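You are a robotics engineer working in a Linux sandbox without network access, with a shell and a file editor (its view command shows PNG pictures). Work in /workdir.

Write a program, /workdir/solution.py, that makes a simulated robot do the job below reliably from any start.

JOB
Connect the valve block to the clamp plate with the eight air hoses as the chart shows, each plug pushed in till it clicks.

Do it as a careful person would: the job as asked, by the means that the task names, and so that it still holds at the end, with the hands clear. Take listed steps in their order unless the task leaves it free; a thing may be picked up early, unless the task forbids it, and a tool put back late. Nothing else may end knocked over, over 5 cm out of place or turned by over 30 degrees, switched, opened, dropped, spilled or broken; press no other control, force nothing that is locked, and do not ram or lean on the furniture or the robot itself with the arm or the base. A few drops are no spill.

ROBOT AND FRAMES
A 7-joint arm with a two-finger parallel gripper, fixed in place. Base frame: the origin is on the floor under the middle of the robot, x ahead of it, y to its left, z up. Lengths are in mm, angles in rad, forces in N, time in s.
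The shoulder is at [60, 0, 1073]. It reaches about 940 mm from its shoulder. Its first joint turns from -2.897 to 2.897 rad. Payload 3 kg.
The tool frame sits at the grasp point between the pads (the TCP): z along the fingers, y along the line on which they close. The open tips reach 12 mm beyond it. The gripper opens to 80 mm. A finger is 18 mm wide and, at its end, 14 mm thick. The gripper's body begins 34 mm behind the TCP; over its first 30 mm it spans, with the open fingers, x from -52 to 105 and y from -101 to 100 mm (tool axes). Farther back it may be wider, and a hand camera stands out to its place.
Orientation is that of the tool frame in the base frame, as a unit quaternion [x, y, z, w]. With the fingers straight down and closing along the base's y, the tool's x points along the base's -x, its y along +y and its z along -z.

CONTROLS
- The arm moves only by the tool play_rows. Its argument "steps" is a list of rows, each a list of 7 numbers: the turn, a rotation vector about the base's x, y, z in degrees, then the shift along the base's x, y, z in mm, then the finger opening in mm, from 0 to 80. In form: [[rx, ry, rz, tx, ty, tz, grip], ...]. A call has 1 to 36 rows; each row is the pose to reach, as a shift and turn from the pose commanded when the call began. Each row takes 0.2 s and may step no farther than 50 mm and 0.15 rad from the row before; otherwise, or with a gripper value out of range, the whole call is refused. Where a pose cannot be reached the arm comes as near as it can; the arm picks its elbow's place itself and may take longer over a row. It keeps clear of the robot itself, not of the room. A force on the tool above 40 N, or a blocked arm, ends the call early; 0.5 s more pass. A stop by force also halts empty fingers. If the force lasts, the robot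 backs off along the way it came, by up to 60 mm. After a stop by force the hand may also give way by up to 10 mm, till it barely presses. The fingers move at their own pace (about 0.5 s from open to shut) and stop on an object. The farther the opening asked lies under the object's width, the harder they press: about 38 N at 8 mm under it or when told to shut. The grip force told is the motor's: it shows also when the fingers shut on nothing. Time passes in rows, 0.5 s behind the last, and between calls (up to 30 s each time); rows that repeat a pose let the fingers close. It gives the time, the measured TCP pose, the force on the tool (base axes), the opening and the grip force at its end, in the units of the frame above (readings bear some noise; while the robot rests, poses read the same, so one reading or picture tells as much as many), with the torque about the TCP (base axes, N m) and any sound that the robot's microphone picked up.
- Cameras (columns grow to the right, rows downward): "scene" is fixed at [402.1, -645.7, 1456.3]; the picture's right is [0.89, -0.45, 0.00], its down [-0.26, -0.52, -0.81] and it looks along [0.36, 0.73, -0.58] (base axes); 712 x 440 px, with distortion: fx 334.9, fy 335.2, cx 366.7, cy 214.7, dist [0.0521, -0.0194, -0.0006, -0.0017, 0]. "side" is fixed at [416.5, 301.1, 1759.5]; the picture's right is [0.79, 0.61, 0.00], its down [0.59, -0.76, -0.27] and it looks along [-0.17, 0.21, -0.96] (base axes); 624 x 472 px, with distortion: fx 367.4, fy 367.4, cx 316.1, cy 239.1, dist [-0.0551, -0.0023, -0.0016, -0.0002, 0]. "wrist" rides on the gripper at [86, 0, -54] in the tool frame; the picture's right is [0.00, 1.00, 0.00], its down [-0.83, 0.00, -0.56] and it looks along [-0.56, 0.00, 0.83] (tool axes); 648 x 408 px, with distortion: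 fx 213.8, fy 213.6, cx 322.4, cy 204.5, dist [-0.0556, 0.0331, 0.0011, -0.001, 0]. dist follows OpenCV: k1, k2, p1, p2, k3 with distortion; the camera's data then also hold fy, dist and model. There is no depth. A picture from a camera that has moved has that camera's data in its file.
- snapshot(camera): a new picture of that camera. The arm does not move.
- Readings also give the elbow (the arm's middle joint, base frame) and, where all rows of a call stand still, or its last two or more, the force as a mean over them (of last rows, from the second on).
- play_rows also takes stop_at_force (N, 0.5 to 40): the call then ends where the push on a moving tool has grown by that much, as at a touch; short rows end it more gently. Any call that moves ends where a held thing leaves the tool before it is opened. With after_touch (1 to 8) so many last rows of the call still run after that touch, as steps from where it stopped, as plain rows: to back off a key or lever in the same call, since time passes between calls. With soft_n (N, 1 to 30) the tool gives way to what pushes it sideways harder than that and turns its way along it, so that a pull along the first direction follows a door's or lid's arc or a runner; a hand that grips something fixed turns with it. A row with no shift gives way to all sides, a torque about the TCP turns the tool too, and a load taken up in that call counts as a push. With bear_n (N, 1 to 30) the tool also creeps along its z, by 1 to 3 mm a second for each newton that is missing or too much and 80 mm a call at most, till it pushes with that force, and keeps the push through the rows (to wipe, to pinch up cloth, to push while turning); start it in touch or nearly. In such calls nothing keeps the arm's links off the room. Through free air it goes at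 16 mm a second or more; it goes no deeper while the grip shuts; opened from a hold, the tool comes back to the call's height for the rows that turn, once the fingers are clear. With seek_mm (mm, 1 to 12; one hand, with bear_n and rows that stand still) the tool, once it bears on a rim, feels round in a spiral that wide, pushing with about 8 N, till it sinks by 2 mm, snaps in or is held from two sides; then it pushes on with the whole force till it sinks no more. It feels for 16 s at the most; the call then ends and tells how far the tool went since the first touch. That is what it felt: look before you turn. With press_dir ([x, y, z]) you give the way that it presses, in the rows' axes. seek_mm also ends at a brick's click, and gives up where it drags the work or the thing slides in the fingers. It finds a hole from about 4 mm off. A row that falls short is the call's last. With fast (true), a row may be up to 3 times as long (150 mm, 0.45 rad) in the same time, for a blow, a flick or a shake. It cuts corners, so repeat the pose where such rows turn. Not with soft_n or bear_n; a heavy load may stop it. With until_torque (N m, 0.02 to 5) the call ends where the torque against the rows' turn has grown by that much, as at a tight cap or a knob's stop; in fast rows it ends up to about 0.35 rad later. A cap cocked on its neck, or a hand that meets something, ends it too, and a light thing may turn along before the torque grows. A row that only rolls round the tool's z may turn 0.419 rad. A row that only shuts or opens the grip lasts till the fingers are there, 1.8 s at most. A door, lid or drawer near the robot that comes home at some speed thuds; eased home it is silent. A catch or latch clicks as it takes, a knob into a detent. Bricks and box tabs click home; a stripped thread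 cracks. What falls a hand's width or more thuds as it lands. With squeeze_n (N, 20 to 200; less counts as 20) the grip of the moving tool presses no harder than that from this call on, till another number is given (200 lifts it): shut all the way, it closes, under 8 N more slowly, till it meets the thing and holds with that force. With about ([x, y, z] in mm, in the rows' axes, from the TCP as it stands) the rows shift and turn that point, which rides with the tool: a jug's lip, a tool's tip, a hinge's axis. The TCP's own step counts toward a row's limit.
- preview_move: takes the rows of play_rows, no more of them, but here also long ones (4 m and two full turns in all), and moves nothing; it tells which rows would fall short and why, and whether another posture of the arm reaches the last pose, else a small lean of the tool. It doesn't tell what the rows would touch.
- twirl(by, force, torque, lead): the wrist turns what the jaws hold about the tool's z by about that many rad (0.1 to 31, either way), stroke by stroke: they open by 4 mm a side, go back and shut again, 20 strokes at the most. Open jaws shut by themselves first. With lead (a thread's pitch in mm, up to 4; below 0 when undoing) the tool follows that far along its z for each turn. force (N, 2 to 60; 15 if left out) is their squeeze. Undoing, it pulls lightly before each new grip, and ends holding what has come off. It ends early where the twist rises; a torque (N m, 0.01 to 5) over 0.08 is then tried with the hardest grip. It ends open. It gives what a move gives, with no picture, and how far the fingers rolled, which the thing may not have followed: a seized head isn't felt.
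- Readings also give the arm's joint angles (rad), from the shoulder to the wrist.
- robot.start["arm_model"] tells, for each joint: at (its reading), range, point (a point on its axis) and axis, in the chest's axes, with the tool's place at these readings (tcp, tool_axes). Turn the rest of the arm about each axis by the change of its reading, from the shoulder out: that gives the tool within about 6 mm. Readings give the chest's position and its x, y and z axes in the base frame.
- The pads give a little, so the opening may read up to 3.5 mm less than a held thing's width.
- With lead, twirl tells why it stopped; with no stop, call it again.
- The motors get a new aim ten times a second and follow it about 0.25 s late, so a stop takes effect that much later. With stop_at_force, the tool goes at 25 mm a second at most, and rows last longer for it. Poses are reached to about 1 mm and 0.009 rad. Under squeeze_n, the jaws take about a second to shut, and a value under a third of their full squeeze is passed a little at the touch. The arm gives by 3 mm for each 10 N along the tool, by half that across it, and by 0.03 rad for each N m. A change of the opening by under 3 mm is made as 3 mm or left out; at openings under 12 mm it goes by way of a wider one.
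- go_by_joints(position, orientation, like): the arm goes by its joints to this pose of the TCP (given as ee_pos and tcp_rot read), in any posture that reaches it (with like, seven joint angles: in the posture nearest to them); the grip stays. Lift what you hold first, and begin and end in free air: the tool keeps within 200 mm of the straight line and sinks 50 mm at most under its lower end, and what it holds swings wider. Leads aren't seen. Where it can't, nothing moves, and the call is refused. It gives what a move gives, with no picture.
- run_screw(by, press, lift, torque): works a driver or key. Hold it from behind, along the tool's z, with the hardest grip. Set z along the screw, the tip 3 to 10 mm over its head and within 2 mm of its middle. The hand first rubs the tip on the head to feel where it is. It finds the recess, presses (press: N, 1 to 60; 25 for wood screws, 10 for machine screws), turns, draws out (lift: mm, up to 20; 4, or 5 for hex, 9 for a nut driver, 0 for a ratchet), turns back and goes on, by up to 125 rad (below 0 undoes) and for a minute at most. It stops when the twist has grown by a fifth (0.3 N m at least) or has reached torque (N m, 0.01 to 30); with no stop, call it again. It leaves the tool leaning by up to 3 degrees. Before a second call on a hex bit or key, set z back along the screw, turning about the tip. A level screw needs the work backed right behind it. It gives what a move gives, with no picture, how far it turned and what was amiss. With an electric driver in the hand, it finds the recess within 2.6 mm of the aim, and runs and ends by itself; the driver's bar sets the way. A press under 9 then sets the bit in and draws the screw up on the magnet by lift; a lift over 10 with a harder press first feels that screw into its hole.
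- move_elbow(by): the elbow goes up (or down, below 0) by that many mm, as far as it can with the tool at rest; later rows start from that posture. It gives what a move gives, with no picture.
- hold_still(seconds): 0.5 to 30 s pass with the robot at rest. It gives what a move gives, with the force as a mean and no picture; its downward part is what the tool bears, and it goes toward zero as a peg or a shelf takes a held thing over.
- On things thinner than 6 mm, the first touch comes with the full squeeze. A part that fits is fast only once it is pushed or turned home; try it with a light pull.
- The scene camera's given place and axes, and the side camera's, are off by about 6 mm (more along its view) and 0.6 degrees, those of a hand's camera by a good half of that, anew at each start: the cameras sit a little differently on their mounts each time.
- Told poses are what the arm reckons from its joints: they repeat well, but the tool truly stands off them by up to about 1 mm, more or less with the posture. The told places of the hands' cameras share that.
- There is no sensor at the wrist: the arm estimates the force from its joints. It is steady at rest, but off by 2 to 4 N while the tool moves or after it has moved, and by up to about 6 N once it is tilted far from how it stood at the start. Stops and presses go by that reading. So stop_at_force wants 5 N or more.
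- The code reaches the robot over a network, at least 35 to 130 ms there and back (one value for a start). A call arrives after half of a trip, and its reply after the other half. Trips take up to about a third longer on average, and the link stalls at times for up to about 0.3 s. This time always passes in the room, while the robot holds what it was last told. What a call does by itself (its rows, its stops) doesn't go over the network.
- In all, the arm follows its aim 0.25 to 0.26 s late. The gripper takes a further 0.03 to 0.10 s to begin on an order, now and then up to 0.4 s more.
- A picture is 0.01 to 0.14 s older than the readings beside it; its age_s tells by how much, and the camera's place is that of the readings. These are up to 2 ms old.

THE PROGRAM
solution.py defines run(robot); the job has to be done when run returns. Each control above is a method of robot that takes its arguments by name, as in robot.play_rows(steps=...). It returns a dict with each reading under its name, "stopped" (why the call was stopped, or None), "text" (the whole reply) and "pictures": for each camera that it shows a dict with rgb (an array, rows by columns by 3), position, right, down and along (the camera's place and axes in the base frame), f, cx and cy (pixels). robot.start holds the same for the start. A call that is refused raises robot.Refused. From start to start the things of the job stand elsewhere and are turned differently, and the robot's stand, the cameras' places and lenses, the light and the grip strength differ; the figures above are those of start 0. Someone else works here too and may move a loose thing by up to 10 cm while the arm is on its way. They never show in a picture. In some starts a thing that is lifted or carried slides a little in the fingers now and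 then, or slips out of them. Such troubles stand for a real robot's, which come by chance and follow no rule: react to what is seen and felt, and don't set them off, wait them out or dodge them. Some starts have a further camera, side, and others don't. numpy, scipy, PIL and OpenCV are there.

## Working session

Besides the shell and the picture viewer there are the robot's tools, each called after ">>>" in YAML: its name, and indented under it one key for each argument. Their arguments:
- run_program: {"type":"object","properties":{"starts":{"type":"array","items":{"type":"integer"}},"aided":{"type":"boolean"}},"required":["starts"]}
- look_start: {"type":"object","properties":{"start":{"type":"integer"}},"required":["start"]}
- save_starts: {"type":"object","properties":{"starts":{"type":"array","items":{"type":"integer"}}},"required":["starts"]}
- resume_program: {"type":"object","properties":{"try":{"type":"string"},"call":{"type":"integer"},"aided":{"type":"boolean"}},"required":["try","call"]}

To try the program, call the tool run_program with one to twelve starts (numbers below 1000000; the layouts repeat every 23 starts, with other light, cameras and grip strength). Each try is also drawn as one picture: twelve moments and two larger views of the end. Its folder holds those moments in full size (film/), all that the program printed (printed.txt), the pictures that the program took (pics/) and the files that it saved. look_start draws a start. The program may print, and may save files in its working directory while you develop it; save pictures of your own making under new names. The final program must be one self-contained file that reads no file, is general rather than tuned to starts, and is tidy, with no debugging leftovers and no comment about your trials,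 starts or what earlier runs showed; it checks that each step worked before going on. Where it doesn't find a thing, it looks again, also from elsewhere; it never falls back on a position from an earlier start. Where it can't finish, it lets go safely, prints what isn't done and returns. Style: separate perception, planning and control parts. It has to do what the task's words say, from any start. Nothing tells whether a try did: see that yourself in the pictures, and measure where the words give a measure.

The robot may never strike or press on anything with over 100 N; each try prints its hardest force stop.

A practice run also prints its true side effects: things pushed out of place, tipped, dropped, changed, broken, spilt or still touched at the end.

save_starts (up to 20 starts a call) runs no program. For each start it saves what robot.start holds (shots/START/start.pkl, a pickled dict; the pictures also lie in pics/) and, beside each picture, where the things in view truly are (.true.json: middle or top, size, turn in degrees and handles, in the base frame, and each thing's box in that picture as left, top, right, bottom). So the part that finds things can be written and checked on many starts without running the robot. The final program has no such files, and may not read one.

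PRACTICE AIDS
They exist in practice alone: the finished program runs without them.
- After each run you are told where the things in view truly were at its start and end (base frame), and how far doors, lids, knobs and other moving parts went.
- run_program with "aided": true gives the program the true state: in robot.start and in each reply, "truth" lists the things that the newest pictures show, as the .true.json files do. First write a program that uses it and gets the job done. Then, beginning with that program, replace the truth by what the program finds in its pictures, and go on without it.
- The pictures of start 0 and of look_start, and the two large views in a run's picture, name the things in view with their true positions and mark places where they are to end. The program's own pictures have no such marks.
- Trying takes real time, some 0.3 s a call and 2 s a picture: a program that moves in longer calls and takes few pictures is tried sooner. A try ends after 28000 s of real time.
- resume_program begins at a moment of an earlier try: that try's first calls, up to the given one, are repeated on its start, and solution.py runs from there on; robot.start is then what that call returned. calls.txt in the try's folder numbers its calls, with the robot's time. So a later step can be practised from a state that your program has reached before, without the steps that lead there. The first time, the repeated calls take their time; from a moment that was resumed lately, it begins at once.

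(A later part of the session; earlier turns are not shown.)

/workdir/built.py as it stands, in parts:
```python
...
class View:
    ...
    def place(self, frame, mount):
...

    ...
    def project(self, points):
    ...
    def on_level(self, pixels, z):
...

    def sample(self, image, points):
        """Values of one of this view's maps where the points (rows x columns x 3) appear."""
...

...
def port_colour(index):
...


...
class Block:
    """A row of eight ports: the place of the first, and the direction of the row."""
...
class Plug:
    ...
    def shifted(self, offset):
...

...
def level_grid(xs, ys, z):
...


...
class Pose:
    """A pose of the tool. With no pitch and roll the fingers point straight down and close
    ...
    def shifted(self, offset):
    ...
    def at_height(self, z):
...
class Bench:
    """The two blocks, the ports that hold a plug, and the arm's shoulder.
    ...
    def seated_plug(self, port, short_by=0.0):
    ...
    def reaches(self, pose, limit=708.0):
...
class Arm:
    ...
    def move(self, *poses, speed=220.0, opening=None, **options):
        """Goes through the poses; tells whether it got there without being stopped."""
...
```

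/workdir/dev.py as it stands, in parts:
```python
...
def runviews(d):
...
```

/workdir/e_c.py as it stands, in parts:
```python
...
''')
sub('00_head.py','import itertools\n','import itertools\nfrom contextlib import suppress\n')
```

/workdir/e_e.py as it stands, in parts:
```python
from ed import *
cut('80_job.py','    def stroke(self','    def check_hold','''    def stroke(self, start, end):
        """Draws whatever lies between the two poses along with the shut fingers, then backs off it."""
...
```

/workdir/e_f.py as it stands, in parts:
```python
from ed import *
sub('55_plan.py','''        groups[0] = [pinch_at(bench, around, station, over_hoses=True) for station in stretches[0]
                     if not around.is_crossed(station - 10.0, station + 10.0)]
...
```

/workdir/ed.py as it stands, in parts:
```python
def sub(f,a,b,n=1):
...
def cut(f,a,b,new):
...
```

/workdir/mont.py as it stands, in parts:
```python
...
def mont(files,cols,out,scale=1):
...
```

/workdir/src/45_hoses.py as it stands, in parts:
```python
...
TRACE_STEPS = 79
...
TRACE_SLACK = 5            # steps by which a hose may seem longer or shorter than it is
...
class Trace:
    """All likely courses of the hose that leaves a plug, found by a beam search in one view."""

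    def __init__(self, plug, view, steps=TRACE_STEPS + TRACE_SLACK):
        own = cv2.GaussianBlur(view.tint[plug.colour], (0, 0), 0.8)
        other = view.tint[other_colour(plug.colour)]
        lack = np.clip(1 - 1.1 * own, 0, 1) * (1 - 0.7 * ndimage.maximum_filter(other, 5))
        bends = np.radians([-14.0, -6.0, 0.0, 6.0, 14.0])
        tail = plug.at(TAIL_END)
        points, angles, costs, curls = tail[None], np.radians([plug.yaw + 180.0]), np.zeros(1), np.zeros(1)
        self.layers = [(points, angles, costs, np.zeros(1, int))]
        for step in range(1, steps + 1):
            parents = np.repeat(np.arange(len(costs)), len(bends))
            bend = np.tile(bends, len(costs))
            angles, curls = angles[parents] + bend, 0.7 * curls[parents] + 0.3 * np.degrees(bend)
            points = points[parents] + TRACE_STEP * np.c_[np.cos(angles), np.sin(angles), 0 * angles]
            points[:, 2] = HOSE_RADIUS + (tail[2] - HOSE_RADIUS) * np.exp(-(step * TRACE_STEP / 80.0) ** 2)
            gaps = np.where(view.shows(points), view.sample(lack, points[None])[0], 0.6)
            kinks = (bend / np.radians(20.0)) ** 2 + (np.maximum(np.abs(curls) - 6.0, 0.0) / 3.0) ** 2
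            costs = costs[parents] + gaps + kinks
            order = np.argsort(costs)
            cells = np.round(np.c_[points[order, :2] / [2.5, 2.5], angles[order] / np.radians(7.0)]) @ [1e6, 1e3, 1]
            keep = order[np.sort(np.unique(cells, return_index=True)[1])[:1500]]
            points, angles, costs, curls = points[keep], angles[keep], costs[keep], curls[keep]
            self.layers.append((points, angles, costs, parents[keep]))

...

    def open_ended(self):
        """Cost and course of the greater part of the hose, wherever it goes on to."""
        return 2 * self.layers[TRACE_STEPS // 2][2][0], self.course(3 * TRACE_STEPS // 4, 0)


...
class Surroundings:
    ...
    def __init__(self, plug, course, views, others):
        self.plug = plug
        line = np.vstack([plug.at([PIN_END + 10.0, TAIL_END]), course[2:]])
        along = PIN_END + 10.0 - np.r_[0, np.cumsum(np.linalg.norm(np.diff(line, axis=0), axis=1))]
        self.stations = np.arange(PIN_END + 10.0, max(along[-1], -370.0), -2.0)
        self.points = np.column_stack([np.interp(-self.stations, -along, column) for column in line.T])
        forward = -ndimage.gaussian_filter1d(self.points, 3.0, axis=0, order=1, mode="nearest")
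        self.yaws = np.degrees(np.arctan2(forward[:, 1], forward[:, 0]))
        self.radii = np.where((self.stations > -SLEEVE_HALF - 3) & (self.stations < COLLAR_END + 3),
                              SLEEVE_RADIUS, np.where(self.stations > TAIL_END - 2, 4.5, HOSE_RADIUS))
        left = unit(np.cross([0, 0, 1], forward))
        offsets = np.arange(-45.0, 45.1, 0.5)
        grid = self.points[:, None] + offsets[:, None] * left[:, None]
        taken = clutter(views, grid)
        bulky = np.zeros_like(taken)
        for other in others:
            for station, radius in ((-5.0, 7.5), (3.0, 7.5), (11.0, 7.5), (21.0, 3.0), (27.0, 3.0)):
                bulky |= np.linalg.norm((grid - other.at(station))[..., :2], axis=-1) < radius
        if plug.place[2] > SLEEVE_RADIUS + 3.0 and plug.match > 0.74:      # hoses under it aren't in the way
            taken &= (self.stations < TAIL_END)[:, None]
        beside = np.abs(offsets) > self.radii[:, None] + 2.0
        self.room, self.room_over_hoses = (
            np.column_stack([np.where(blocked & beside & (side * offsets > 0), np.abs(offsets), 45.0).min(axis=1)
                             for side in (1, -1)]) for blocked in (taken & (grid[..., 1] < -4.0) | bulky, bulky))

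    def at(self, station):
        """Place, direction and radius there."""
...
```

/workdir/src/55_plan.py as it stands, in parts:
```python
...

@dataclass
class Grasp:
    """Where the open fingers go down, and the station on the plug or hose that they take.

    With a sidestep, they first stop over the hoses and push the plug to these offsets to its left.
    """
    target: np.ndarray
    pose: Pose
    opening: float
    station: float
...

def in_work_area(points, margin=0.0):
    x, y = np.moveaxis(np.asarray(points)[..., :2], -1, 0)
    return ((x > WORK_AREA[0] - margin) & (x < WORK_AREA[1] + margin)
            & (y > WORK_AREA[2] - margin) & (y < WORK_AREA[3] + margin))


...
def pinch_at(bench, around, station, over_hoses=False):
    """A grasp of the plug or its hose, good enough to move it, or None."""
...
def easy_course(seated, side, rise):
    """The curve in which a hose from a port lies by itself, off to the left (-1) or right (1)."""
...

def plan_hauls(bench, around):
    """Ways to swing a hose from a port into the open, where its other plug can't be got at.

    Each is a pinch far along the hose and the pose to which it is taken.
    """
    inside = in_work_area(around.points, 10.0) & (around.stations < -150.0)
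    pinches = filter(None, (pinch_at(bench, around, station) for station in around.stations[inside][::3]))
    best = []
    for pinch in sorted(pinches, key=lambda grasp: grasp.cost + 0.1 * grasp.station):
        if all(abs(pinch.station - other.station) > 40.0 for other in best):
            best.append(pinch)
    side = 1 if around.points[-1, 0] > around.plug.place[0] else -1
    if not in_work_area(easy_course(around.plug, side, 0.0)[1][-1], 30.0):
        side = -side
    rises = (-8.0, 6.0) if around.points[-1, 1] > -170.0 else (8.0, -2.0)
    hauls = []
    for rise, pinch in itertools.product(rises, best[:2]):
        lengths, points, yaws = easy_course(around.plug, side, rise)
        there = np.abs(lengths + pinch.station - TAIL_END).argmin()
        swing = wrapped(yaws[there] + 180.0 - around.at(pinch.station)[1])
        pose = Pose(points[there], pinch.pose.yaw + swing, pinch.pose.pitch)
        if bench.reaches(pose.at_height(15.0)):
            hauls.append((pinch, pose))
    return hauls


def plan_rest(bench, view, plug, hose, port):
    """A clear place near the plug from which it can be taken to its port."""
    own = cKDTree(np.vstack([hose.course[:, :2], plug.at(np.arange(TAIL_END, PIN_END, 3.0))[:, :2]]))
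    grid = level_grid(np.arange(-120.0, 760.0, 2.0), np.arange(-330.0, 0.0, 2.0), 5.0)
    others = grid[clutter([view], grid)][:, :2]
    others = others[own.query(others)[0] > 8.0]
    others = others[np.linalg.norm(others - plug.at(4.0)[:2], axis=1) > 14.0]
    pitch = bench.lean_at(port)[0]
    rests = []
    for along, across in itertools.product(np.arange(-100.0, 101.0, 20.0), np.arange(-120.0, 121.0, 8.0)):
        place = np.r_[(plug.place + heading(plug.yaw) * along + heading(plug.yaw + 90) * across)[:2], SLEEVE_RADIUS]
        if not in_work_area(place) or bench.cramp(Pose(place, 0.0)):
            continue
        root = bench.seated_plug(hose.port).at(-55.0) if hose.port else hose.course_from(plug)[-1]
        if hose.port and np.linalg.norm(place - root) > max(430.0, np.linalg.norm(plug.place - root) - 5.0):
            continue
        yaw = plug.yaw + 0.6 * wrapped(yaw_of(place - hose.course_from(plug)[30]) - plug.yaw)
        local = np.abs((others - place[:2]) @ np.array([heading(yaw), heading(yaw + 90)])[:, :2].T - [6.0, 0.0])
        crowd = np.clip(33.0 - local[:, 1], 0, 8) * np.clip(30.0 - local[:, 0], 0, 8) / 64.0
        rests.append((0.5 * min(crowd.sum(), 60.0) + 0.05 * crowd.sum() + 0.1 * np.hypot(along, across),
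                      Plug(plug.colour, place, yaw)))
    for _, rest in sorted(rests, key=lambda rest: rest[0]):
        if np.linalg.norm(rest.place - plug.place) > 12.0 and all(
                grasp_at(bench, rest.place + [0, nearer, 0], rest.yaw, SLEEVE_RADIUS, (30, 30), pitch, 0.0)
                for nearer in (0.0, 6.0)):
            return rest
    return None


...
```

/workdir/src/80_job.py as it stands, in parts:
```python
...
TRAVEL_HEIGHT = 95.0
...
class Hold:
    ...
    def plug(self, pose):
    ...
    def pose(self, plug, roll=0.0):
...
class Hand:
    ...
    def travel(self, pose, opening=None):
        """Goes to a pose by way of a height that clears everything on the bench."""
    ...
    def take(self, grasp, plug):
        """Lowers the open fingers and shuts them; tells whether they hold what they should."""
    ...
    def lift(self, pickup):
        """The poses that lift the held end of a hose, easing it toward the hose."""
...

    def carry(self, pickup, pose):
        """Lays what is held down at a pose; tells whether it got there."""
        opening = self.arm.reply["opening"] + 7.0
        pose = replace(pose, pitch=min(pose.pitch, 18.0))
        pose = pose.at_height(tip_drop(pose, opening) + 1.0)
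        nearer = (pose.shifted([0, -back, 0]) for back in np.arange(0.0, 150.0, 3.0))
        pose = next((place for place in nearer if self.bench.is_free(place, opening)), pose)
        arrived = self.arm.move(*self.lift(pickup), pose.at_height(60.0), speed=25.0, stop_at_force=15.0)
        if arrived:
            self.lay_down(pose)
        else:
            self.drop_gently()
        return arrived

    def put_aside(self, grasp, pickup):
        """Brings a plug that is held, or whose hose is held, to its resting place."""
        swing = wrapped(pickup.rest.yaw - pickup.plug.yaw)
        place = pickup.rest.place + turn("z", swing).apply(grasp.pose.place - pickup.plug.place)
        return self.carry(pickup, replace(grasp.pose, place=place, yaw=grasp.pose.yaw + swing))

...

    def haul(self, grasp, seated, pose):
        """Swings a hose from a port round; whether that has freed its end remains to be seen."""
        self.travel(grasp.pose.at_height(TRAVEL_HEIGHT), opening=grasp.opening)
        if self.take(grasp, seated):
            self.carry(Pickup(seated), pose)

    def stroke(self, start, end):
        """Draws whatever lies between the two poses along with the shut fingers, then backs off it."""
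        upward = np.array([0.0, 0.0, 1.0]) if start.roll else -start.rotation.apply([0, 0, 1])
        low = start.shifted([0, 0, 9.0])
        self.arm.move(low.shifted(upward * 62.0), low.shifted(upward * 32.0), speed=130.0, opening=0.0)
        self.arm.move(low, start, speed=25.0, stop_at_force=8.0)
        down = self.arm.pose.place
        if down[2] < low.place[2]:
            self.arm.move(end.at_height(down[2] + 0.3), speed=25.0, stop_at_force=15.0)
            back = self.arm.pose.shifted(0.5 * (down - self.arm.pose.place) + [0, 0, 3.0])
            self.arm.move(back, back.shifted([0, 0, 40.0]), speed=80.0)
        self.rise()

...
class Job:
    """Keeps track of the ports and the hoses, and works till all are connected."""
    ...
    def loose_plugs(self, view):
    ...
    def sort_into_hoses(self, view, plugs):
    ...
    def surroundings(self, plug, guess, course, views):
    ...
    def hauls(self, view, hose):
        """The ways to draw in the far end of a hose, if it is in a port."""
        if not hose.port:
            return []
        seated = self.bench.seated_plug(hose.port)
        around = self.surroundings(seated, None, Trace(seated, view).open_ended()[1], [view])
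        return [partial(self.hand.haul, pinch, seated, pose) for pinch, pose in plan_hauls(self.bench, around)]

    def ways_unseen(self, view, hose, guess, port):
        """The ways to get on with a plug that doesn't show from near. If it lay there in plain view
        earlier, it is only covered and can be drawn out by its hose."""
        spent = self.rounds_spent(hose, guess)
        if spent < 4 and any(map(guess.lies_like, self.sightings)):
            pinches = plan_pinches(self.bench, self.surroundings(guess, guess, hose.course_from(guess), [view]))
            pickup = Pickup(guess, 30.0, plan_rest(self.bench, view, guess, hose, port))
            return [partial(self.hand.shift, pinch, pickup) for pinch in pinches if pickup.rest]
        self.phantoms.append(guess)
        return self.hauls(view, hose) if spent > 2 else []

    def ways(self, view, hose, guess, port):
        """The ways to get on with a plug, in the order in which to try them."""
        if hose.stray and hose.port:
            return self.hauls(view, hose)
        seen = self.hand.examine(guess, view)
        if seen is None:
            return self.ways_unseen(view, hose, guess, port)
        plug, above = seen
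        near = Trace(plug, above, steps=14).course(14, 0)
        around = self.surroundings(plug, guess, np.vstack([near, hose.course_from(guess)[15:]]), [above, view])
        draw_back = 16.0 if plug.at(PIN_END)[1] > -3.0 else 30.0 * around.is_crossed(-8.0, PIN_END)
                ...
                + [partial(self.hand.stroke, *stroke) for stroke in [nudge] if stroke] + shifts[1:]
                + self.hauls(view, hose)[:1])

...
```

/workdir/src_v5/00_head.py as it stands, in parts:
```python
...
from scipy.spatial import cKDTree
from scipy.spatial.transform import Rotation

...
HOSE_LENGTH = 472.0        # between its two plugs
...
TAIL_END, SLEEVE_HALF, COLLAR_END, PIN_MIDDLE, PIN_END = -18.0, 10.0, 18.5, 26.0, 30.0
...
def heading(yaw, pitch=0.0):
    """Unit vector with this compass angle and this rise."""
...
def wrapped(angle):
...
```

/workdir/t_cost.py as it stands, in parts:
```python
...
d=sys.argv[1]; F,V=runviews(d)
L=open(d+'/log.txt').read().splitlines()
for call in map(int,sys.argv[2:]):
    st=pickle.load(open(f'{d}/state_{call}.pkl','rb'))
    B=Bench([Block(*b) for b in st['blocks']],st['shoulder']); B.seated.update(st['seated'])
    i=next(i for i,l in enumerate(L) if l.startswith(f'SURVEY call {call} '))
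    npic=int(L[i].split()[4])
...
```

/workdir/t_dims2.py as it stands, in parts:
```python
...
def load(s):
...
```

View /workdir/v/m.png

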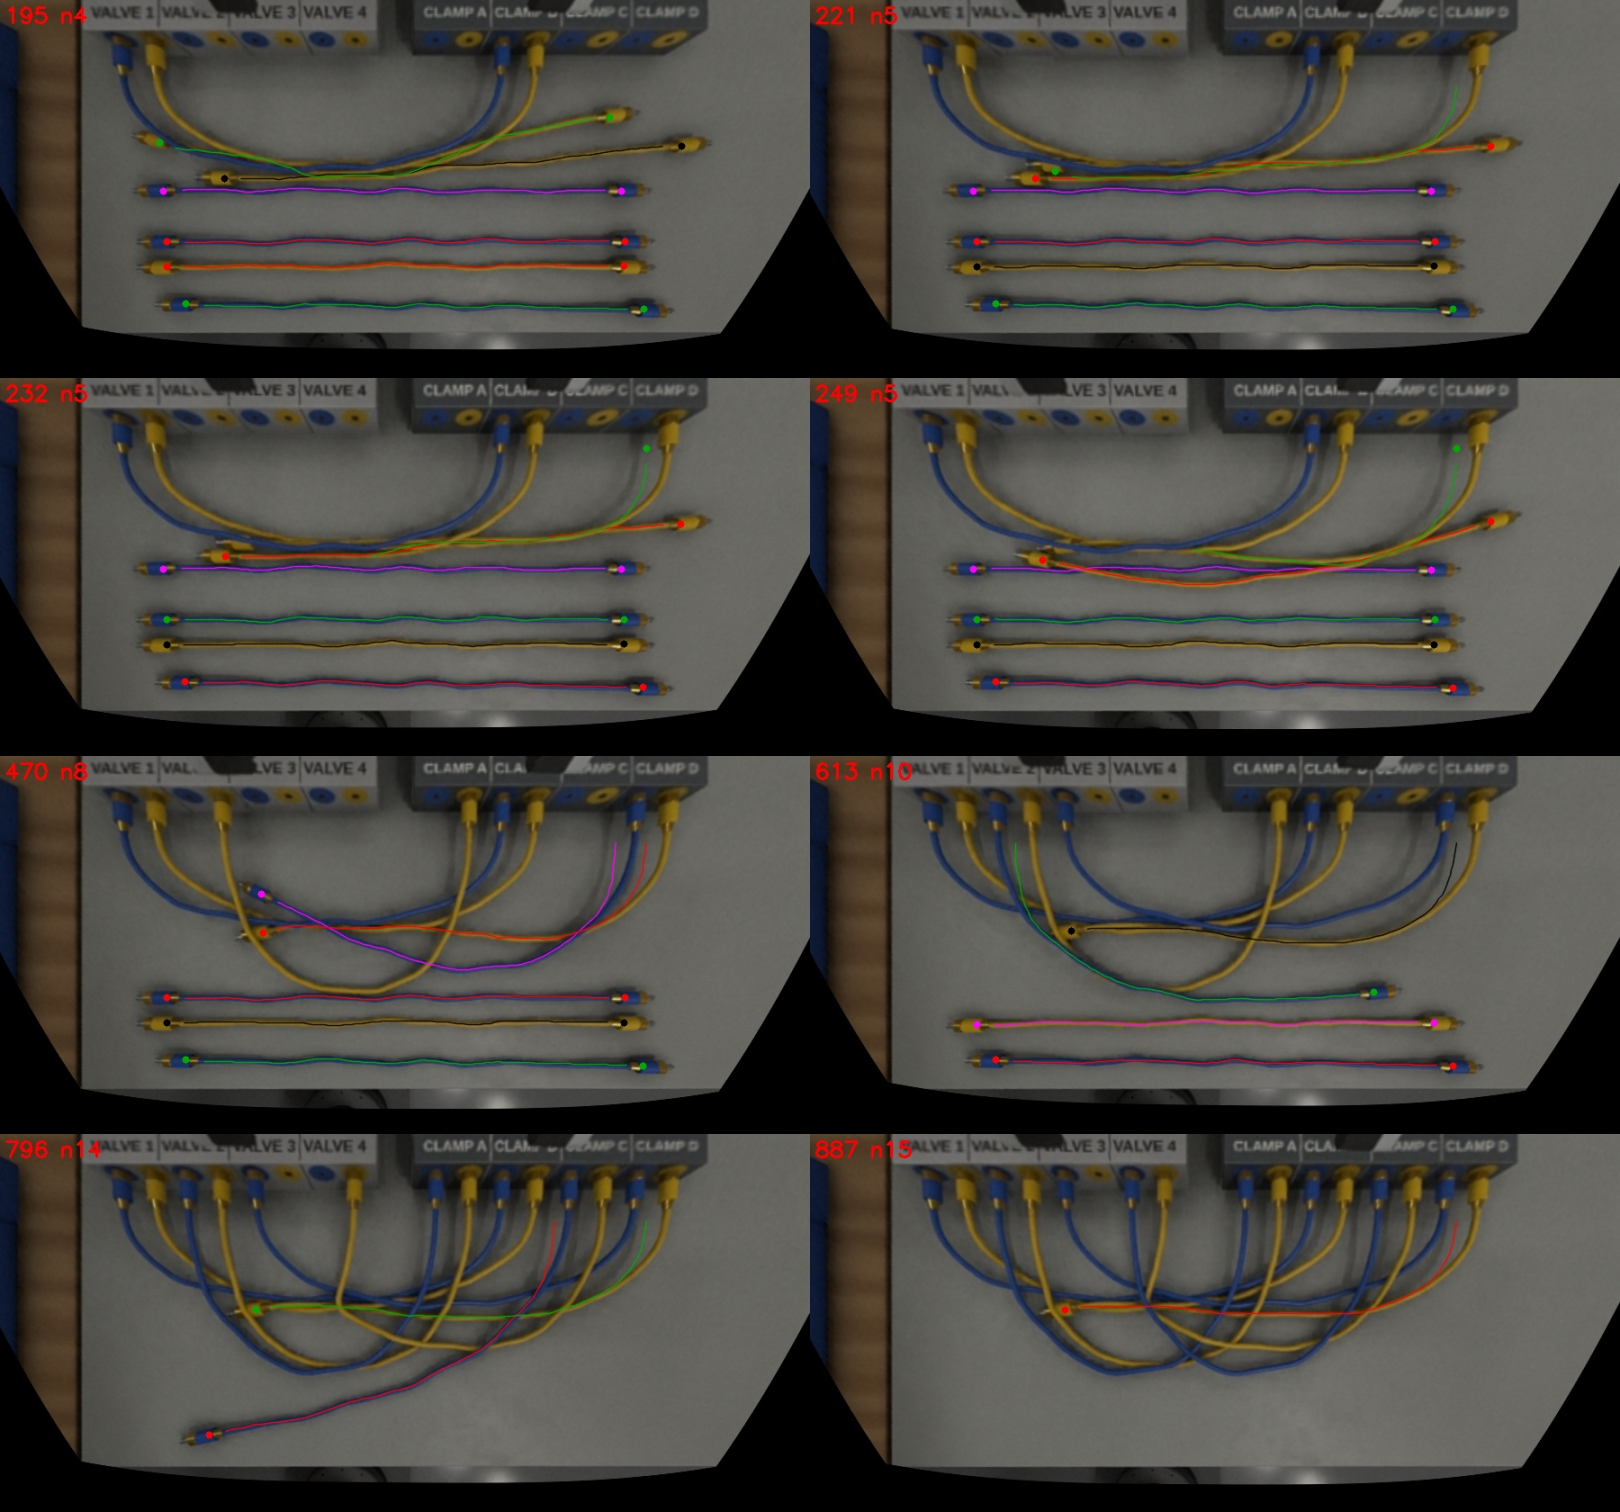

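```bash
cd /workdir; cat src/10_view.py | sed -n 1,73p; sed -n 60,160p src/50_hand.py
```

```text
# ======================================================================================
# Perception: pictures
# ======================================================================================

class View:
    """A wrist picture with its colour maps and its camera, placed in a frame.

    mount corrects the camera's told place: a shift and a small turn (rad), in camera axes.
    """

    def __init__(self, picture, frame=None, mount=np.zeros(6)):
        self.picture = picture
        self.focal = np.array([picture["f"], picture.get("fy", picture["f"])], float)
        self.centre = np.array([picture["cx"], picture["cy"]], float)
        self.distortion = np.array(picture.get("dist", np.zeros(5)), float)
        self.place(frame or Frame(), mount)
        self._split_colours(np.asarray(picture["rgb"], np.float32)[..., :3])

    def place(self, frame, mount):
        told = Rotation.from_matrix(np.transpose([self.picture[k] for k in ("right", "down", "along")]))
        self.position = frame.from_base(np.asarray(self.picture["position"]) + told.apply(mount[:3]))
        self.axes = (frame.rotation.inv() * told * Rotation.from_rotvec(mount[3:])).as_matrix()

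    def _split_colours(self, rgb):
        """Maps of how yellow (brass too), how blue, how brassy and how light each pixel is."""
        rgb = cv2.GaussianBlur(rgb, (0, 0), 0.5)
        pixels = rgb[::3, ::3].reshape(-1, 3) + 1.0
        plain = pixels[np.ptp(pixels, axis=1) < 0.35 * pixels.max(axis=1)]
        red, green, blue = np.moveaxis(rgb / np.median(plain, axis=0).astype(np.float32), -1, 0)
        total = red + green + blue + 0.15
        warm = (red + green - 2 * blue) / total
        reddish = np.maximum(2 * (red - green) / total - 0.33 * np.maximum(warm, 0) - 0.02, 0)
        self.tint = {YELLOW: np.clip((warm - 3 * reddish) / 0.7, 0, 1), BLUE: np.clip(-warm / 0.58, 0, 1)}
        hue = cv2.GaussianBlur(red - green, (0, 0), 0.6) / np.maximum(cv2.GaussianBlur(red - blue, (0, 0), 0.6), 0.05)
        usual_hue = np.median(np.r_[hue[self.tint[YELLOW] > 0.6], np.full(50, 0.265)])
        self.tint[BRASS] = np.clip((hue - np.float32(usual_hue)) / 0.05, 0, 1) * self.tint[YELLOW]
        self.light = (total - 0.15) / 3

    def project(self, points):
        local = (np.asarray(points, float) - self.position) @ self.axes
        depth = np.maximum(local[..., 2], 1e-3)
        x, y = np.clip(local[..., 0] / depth, -3, 3), np.clip(local[..., 1] / depth, -3, 3)
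        k1, k2, p1, p2, k3 = self.distortion
        r2 = x * x + y * y
        held = np.minimum(r2, 4.0)
        gain = 1 + held * (k1 + held * (k2 + held * k3))
        bent = np.stack([x * gain + 2 * p1 * x * y + p2 * (r2 + 2 * x * x),
                         y * gain + p1 * (r2 + 2 * y * y) + 2 * p2 * x * y], axis=-1)
        return bent * self.focal + self.centre

    def rays(self, pixels):
        bent = (np.asarray(pixels, float).reshape(-1, 1, 2) - self.centre) / self.focal
        flat = cv2.undistortPointsIter(bent, np.eye(3), self.distortion, None, None,
                                       (cv2.TERM_CRITERIA_COUNT, 20, 0)).reshape(-1, 2)
        return unit(np.c_[flat, np.ones(len(flat))] @ self.axes.T)

    def on_level(self, pixels, z):
        rays = self.rays(pixels)
        return self.position + rays * ((z - self.position[2]) / np.minimum(rays[:, 2:], -0.02))

    def sample(self, image, points):
        """Values of one of this view's maps where the points (rows x columns x 3) appear."""
        pixels = self.project(points).astype(np.float32)
        return cv2.remap(image, pixels[..., 0], pixels[..., 1], cv2.INTER_LINEAR)

    def shows(self, points, margin=4):
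        pixels = self.project(points)
        size = np.array(self.light.shape[::-1])
        return np.all((pixels > margin) & (pixels < size - 1 - margin), axis=-1)

    def shows_openly(self, points):
        """Whether the points are in the part of the picture that the fingers never cover."""
        return self.shows(points) & (self.project(points)[..., 1] < self.centre[1] + 0.26 * self.focal[1])
    return -pose.rotation.apply(finger_corners(opening))[:, 2].min()


class Bench:
    """The two blocks, the ports that hold a plug, and the arm's shoulder.

    A port is a pair: block number, place in its row.
    """

    def __init__(self, blocks, shoulder):
        self.blocks, self.shoulder, self.leans = blocks, shoulder, {}
        self.seated = set()

    def seated_plug(self, port, short_by=0.0):
        block = self.blocks[port[0]]
        return Plug(port_colour(port[1]), block.port(port[1]) - block.inward * (COLLAR_END + short_by), block.yaw + 90)

    def stretch(self, pose):
        """Distance from the shoulder to the wrist; the straight arm spans 719."""
        along = pose.rotation.apply([0, 0, 1])
        flange = pose.place - 207.0 * along - self.shoulder
        return float(np.hypot(flange @ along, np.linalg.norm(np.cross(flange, along)) - 88.0))

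    def reaches(self, pose, limit=708.0):
        twist = wrapped(pose.yaw - yaw_of(pose.place - self.shoulder) - 45.0)
        return 180.0 < self.stretch(pose) < limit and abs(twist) < 150.0

    def cramp(self, pose):
        """By how much the wrist is nearer to the robot's body than it can freely move."""
        flange = pose.place + pose.rotation.apply([0, 0, -207.0]) - self.shoulder
        return max(295.0 - float(np.linalg.norm(flange[:2])), 0.0)

    def floor(self, points, margin):
        """The height of the blocks under the points."""
        floor = np.zeros(len(points))
        for block, fittings in zip(self.blocks, FITTINGS_HEIGHT):
            over = block.covers(points, margin)
            floor[over] = np.where(block.local(points[over])[:, 1] > FITTINGS_FRONT - margin, fittings, BLOCK_HEIGHT)
        return floor

    def headroom(self, pose):
        """How far the gripper's body stays over the blocks, and over plugs lying on the table."""
        points = pose.place + pose.rotation.apply(HAND_POINTS)
        return float((points[:, 2] - np.maximum(self.floor(points, 4.0), 2 * SLEEVE_RADIUS)).min())

    def fingers_clear(self, pose, opening, margin=1.0):
        """Whether the fingers stay off the blocks and off the plugs that are in them."""
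        corners = pose.place + pose.rotation.apply(finger_corners(opening))
        floor = self.floor(corners, margin)
        if np.any((floor > 0) & (corners[:, 2] < floor + margin)):
            return False
        for port in self.seated:
            local = pose.rotation.inv().apply(self.seated_plug(port).at(np.arange(-24.0, 19.0, 6.0)) - pose.place)
            reach = np.array([FINGER_HALF_WIDTH, opening / 2 + FINGER_THICKNESS]) + SLEEVE_RADIUS + margin
            if np.any(np.all(np.abs(local[:, :2]) < reach, axis=1) & (local[:, 2] < TIP_REACH + SLEEVE_RADIUS)):
                return False
        return True

    def is_free(self, pose, opening):
        return self.headroom(pose) > 2.5 and self.fingers_clear(pose, opening)

    def allows(self, pose, opening):
        return self.reaches(pose) and self.is_free(pose, opening)

    def lean_at(self, port):
        """The least pitch and roll with which the arm reaches a port."""
        plug = self.seated_plug(port)

        def cost(lean):
            pose = Pose(plug.at(1.0), plug.yaw, *lean)
            pose = pose.shifted(pose.rotation.apply([0, 0, -8.0]))
            return (lean[0] + 1.2 * abs(lean[1]) + 0.06 * max(self.stretch(pose) - 696.0, 0) ** 2
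                    + 10.0 * max(-self.headroom(pose), 0))

        if port not in self.leans:
            self.leans[port] = min(itertools.product(np.arange(0.0, 20.1, 2.0), np.arange(-20.0, 20.1, 2.0)), key=cost)
        return self.leans[port]

    def view_of_port(self, port):
        """A pose from which the camera sees how deep the plugs round a port sit."""
        plug = self.seated_plug(port)
        poses = [Pose(plug.at(-back), plug.yaw, pitch).at_height(115.0) for back, pitch in ((7, 4), (18, 10), (30, 16))]
        return next((pose for pose in poses if self.reaches(pose)), poses[-1])

    def suits_looking(self, pose):
        return self.reaches(pose, 700.0) and not self.cramp(pose) and self.fingers_clear(pose, 50.0, 15.0)

    def view_from_above(self, plug):
        """A pose from which the camera looks down on a plug."""
        poses = [camera_pose(np.r_[plug.at(-back)[:2], height], plug.yaw + swing, pitch)
                 for swing in (0, 45, -45, 90, -90, 180) for height in (170.0, 195.0)
                 for pitch, back in ((-15, 25.0), (-5, 35.0), (5, 55.0))]
        return next(filter(self.suits_looking, poses), poses[3])

    def second_view(self, plug, first):
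        """A pose from which the camera sees a plug from behind, or else from beside the first pose."""
        behind = Pose(plug.place, plug.yaw).at_height(plug.place[2] + 68.0)
        if self.allows(behind, 50.0) and not self.cramp(behind):
            return behind
        poses = [first.shifted(heading(yaw) * 50.0) for yaw in (-90, 0, 180, 90)]
        return next(filter(self.suits_looking, poses), poses[0])
```

```bash
cd /workdir; sed -n 1,123p src/60_arm.py
```

```text
# ======================================================================================
# Control: the arm
# ======================================================================================

GIVE = 0.27                # mm by which the arm gives for each newton


class Arm:
    """Moves the tool through poses given in a frame, and takes wrist pictures."""

    def __init__(self, robot):
        self.robot = robot
        self.reply = robot.start
        self.aim = self.measured        # the commanded place and rotation, in the base frame
        self.frame = Frame()
        self.mount = np.zeros(6)
        self.opening = 80.0
        self.sounds = []
        self.shoulder_in_base = np.array(robot.start["chest position"]) + [60.0, 0.0, 0.0]

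    @property
    def shoulder(self):
        return self.frame.from_base(self.shoulder_in_base)

    @property
    def measured(self):
        return np.array(self.reply["ee_pos"], float), Rotation.from_quat(self.reply["tcp_rot"])

    @property
    def pose(self):
        return self.as_pose(*self.measured)

    @property
    def commanded(self):
        return self.as_pose(*self.aim)

    @property
    def force(self):
        return self.frame.rotation.inv().apply(self.reply["force"])

    @property
    def is_holding(self):
        return self.opening == 0.0 and self.reply["opening"] > 3.0

    def as_pose(self, place, rotation):
        yaw, roll, pitch = (self.frame.rotation.inv() * rotation * turn("y", 180.0)).as_euler("ZXY", degrees=True)
        return self.unwound(Pose(self.frame.from_base(place), yaw, -pitch, roll))

    def unwound(self, pose):
        """The same pose, its yaw counted the way that the last joint can turn."""
        middle = yaw_of(pose.place - self.shoulder) + 45.0
        return replace(pose, yaw=middle + wrapped(pose.yaw - middle))

    def rows_through(self, poses, speed):
        """Poses one row apart, from the present one through the given ones."""
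        rows, last = [], self.commanded
        for pose in map(self.unwound, poses):
            swing = np.linalg.norm([pose.yaw - last.yaw, pose.pitch - last.pitch, pose.roll - last.roll])
            count = int(np.ceil(max(np.linalg.norm(pose.place - last.place) / (0.2 * speed), swing / 7.0, 0.1)))
            rows += [last.between(pose, (k + 1) / count) for k in range(count)]
            last = pose
        return rows

    def play(self, rows, **options):
        """Plays poses as one call; tells whether it ran to its end."""
        aims = [(self.frame.to_base(row.place), self.frame.rotation * row.rotation) for row in rows]
        steps = [[*(rotation * self.aim[1].inv()).as_rotvec(degrees=True).tolist(),
                  *(place - self.aim[0]).tolist(), float(self.opening)] for place, rotation in aims]
        self.reply = self.robot.play_rows(steps=steps, **options)
        self.sounds.append(str(self.reply.get("heard") or ""))
        self.aim = self.measured if self.reply["stopped"] or "bear_n" in options else aims[-1]
        return not self.reply["stopped"]

    def move(self, *poses, speed=220.0, opening=None, **options):
        """Goes through the poses; tells whether it got there without being stopped."""
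        if opening is not None:
            self.opening = opening
        rows = self.rows_through(poses, speed)
        rows += rows[-1:] * (not options)
        for part in np.array_split(np.arange(len(rows)), (len(rows) + 23) // 24):
            if not self.play([rows[k] for k in part], **options):
                return False
        miss, force = np.linalg.norm(self.measured[0] - self.aim[0]), np.linalg.norm(self.force)
        arrived = miss < 6.0 + GIVE * force
        if not arrived or (miss > 2.5 and force < 6.0):
            self.aim = self.measured
        return arrived

    def straighten(self):
        """Brings the elbow back over the line from the shoulder to the tool, if it has wandered off."""
        if abs(self.reply["joint angles"][2]) < 0.45:
            return
        place, rotation = self.aim
        azimuth = yaw_of(place - self.shoulder_in_base)
        twist = wrapped(azimuth - self.frame.yaw - self.commanded.yaw)
        posture = [np.radians(azimuth), -0.2, 0.0, 2.2, 0.0, 1.2, np.radians(twist)]
        with suppress(self.robot.Refused):
            self.reply = self.robot.go_by_joints(position=place.tolist(), orientation=rotation.as_quat().tolist(),
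                                                 like=posture)
            self.aim = self.measured

    def stay(self, **options):
        return self.play([self.commanded] * 2, **options)

    def feel_for_hole(self, direction, radius):
        self.stay(bear_n=9.0, seek_mm=radius, press_dir=self.frame.rotation.apply(direction).tolist())

    def shift_for(self, force, unloaded):
        """How to shift the aim so that the tool comes nearer to exerting a force, and nothing else."""
        return np.clip((force + self.force - unloaded) * GIVE, -3.0, 3.0)

    def grip(self, opening):
        """Opens or shuts the fingers in place; gives the width that they end at."""
        self.opening = opening
        self.stay()
        return self.reply["opening"]

    def look(self, *poses, **options):
        if poses:
            self.move(*poses, **options)
        return View(self.robot.snapshot(camera="wrist")["pictures"]["wrist"], self.frame, self.mount)
```

```bash
cd /workdir; cat > /tmp/p.py <<'E'
from ed import *
sub('45_hoses.py','''    """All likely courses of the hose that leaves a plug, found by a beam search in one view."""

    def __init__(self, plug, view, steps=TRACE_STEPS + TRACE_SLACK):
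''','''    """All likely courses of the hose that leaves a plug, found by a beam search in one view.

    Along the known courses of other hoses it counts as covered.
    """

    def __init__(self, plug, view, steps=TRACE_STEPS + TRACE_SLACK, known=()):
''')
sub('45_hoses.py','''        bends = np.radians([-14.0''','''        taken = np.zeros(lack.shape, np.uint8)
        cv2.polylines(taken, [view.project(course).round().astype(np.int32) for course in known], False, 1, 6)
        lack = np.maximum(lack, np.float32(0.3) * taken)
        bends = np.radians([-14.0''')
sub('45_hoses.py','''    def open_ended(self):''','''    def meeting(self, other):
        """The course of a hose that runs from this trace's plug to the other's."""
        options = []
        for step in range(TRACE_STEPS // 2 - 2, TRACE_STEPS // 2 + 3):
            (points, angles, costs, _), (ends, backs, more, _) = self.layers[step], other.layers[step]
            kinks = wrapped(np.degrees(angles[:, None] - backs) + 180.0)
            total = costs[:, None] + more + (cdist(points, ends) / 5.0) ** 2 + (kinks / 20.0) ** 2
            options.append((total.min(), step, *np.unravel_index(total.argmin(), total.shape)))
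        _, step, mine, theirs = min(options)
        return np.vstack([self.course(step, mine), other.course(step, theirs)[::-1]])

    def open_ended(self):''')
sub('45_hoses.py','np.arange(PIN_END + 10.0, max(along[-1], -370.0), -2.0)','np.arange(PIN_END + 10.0, along[-1], -2.0)')
sub('00_head.py','from scipy.spatial.transform','from scipy.spatial.distance import cdist\nfrom scipy.spatial.transform')
cut('80_job.py','''        seated = self.bench.seated_plug(hose.port)
        around = self.surroundings(seated, None''','''    def ways_unseen''','''        loops = [[Trace(self.bench.seated_plug(port), view, TRACE_STEPS // 2 + 2) for port in link]
                 for link in self.links if set(link) <= self.seated and port_colour(link[0][1]) == hose.colour]
        known = [first.meeting(second) for first, second in loops]
        known += [other.course for other in self.hoses if other is not hose and other.colour == hose.colour]
        seated = self.bench.seated_plug(hose.port)
        course = Trace(seated, view, known=known).course(TRACE_STEPS, 0)
        self.dbg = known, course
        around = self.surroundings(seated, None, course, [view])
        return [partial(self.hand.haul, haul, seated) for haul in plan_hauls(self.bench, around)]

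''')
sub('55_plan.py','''def in_work_area(''','''@dataclass
class Haul:
    """A pinch on a hose from a port, how high to lift it so that its end slides free, and where to lay it."""
    pinch: Grasp
    top: Pose
    goal: Pose


def in_work_area(''')
cut('55_plan.py','def plan_hauls','def plan_rest','''def plan_hauls(bench, around):
    """Ways to swing a hose from a port into the open, where its other plug can't be got at."""
    inside = in_work_area(around.points, 10.0) & (around.stations < -150.0) & (around.stations > 10.0 - HOSE_LENGTH)
    pinches = filter(None, (pinch_at(bench, around, station) for station in around.stations[inside][::3]))
    best = []
    for pinch in sorted(pinches, key=lambda grasp: grasp.cost + 0.1 * grasp.station):
        if all(abs(pinch.station - other.station) > 40.0 for other in best):
            best.append(pinch)
    side = 1 if around.points[-1, 0] > around.plug.place[0] else -1
    if not in_work_area(easy_course(around.plug, side, 0.0)[1][-1], 30.0):
        side = -side
    rises = (-10.0, 6.0) if around.points[-1, 1] > -170.0 else (8.0, -2.0)
    hauls = []
    for rise, pinch in itertools.product(rises, best[:3]):
        lengths, points, yaws = easy_course(around.plug, side, rise)
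        held = TAIL_END - pinch.station
        there = np.abs(lengths - held).argmin()
        swing = wrapped(yaws[there] + 180.0 - around.at(pinch.station)[1])
        goal = Pose(points[there], pinch.pose.yaw + swing, pinch.pose.pitch)
        height = np.clip(min(0.55 * held, 50.0 + 0.7 * (HOSE_LENGTH - held)), 60.0, 165.0)
        top = pinch.pose.shifted(heading(around.at(pinch.station)[1]) * 0.4 * height).at_height(height)
        top = top.shifted([0, min(-90.0 - top.place[1], 0.0), 0])
        if bench.reaches(goal.at_height(15.0)) and bench.reaches(top):
            hauls.append(Haul(pinch, top, goal))
    return hauls


''')
sub('80_job.py','''    def carry(self, pickup, pose):
        """Lays what is held down at a pose; tells whether it got there."""''','''    def carry(self, lifted, pose):
        """Lays what is held down at a pose, by way of those that lift it; tells whether it got there."""''')
sub('80_job.py','self.arm.move(*self.lift(pickup), pose.at_height(60.0), speed=25.0','self.arm.move(*lifted, pose.at_height(60.0), speed=25.0')
sub('80_job.py','return self.carry(pickup, replace(','return self.carry(self.lift(pickup), replace(')
cut('80_job.py','    def haul(self','    def stroke(','''    def haul(self, haul, seated):
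        """Swings a hose from a port round; whether that has freed its end remains to be seen."""
        self.travel(haul.pinch.pose.at_height(TRAVEL_HEIGHT), opening=haul.pinch.opening)
        if self.take(haul.pinch, seated):
            self.carry([self.arm.pose.shifted([0, 0, 15.0]), haul.top], haul.goal)

''')
sub('80_job.py','+ self.hauls(view, hose)[:1])','+ self.hauls(view, hose)[:2])')
E
PYTHONPATH=. python3 /tmp/p.py; grep -n "^from\|^import" src/00_head.py
cat > t_haul.py <<'E'
from dev import *
ims=[]
for arg in sys.argv[1:]:
    d,call=arg.split(':'); d=glob.glob(f'runs/{d}')[0]; call=int(call); F,V=runviews(d)
    L=open(d+'/log.txt').read().splitlines()
    st=pickle.load(open(f'{d}/state_{call}.pkl','rb'))
    B=Bench([Block(*b) for b in st['blocks']],st['shoulder']); B.seated.update(st['seated'])
    i=next(i for i,l in enumerate(L) if l.startswith(f'SURVEY call {call} ')); npic=int(L[i].split()[4])
    v=[w for w in [V(k) for k in range(npic-4,npic)] if w.position[2]>300][-1]
    class A: robot=None
    J=Job(A,B,[1,0,3,2]); J.hoses=J.sort_into_hoses(v,J.loose_plugs(v))
    o=np.clip(v.sample(np.asarray(v.picture['rgb'],np.float32)[...,:3],level_grid(np.arange(-160,740,1.),np.arange(60,-300,-1.),4.)),0,255).astype(np.uint8)[...,::-1].copy()
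    px=lambda p:tuple(np.round(v.on_level(v.project(p),4.)[0,:2]*[1,-1]+[160,60]).astype(int).tolist())
    for h in J.hoses:
        if h.port and (h.stray or h.plugs[0].weakness>0 or sum(bool(k.port) for k in J.hoses)==1):
            t=time.time(); H=J.hauls(v,h); known,course=J.dbg
            for k in known: cv2.polylines(o,[np.array([px(p) for p in k])],False,(255,255,255),1,cv2.LINE_AA)
            cv2.polylines(o,[np.array([px(p) for p in course])],False,(0,0,255),1,cv2.LINE_AA)
            for w in H[:3]: cv2.circle(o,px(w.args[0].pinch.target),4,(0,255,0),-1)
            print(arg,h.port,round(time.time()-t,1),[(round(w.args[0].pinch.station),w.args[0].top.place.round().tolist(),w.args[0].goal.place[:2].round().tolist()) for w in H[:3]])
    cv2.putText(o,arg,(5,25),0,.7,(0,0,255),2); f=f'v/h{len(ims)}.png'; cv2.imwrite(f,o); ims.append(f)
mont(ims,2,'v/m.png',0.9)
E
python3 t_haul.py 029*401:232 029*401:355 029*401:573 029*401:744 029*432:232 029*432:545 029*432:817 029*432:936
```

```text
7:import itertools
8:from contextlib import suppress
9:from dataclasses import dataclass, field, replace
10:from functools import partial
12:import cv2
13:import numpy as np
14:from scipy import ndimage
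15:from scipy.optimize import least_squares, linear_sum_assignment
16:from scipy.spatial import cKDTree
17:from scipy.spatial.distance import cdist
18:from scipy.spatial.transform import Rotation
029*401:232 (0, 4) 0.8 [(-278, [264.0, -100.0, 143.0], [341.0, -171.0]), (-278, [264.0, -100.0, 143.0], [357.0, -125.0])]
029*401:355 (0, 4) 0.8 []
029*401:573 (0, 4) 2.0 []
029*401:744 (0, 4) 1.9 []
029*432:232 (1, 7) 1.0 [(-224, [444.0, -124.0, 113.0], [405.0, -158.0]), (-182, [476.0, -115.0, 90.0], [445.0, -145.0]), (-224, [444.0, -124.0, 113.0], [391.0, -125.0])]
029*432:545 (1, 7) 1.6 [(-278, [416.0, -145.0, 143.0], [353.0, -171.0]), (-236, [449.0, -145.0, 120.0], [394.0, -161.0]), (-194, [481.0, -135.0, 97.0], [434.0, -149.0])]
029*432:817 (1, 7) 1.7 []
029*432:936 (1, 7) 1.6 []
```

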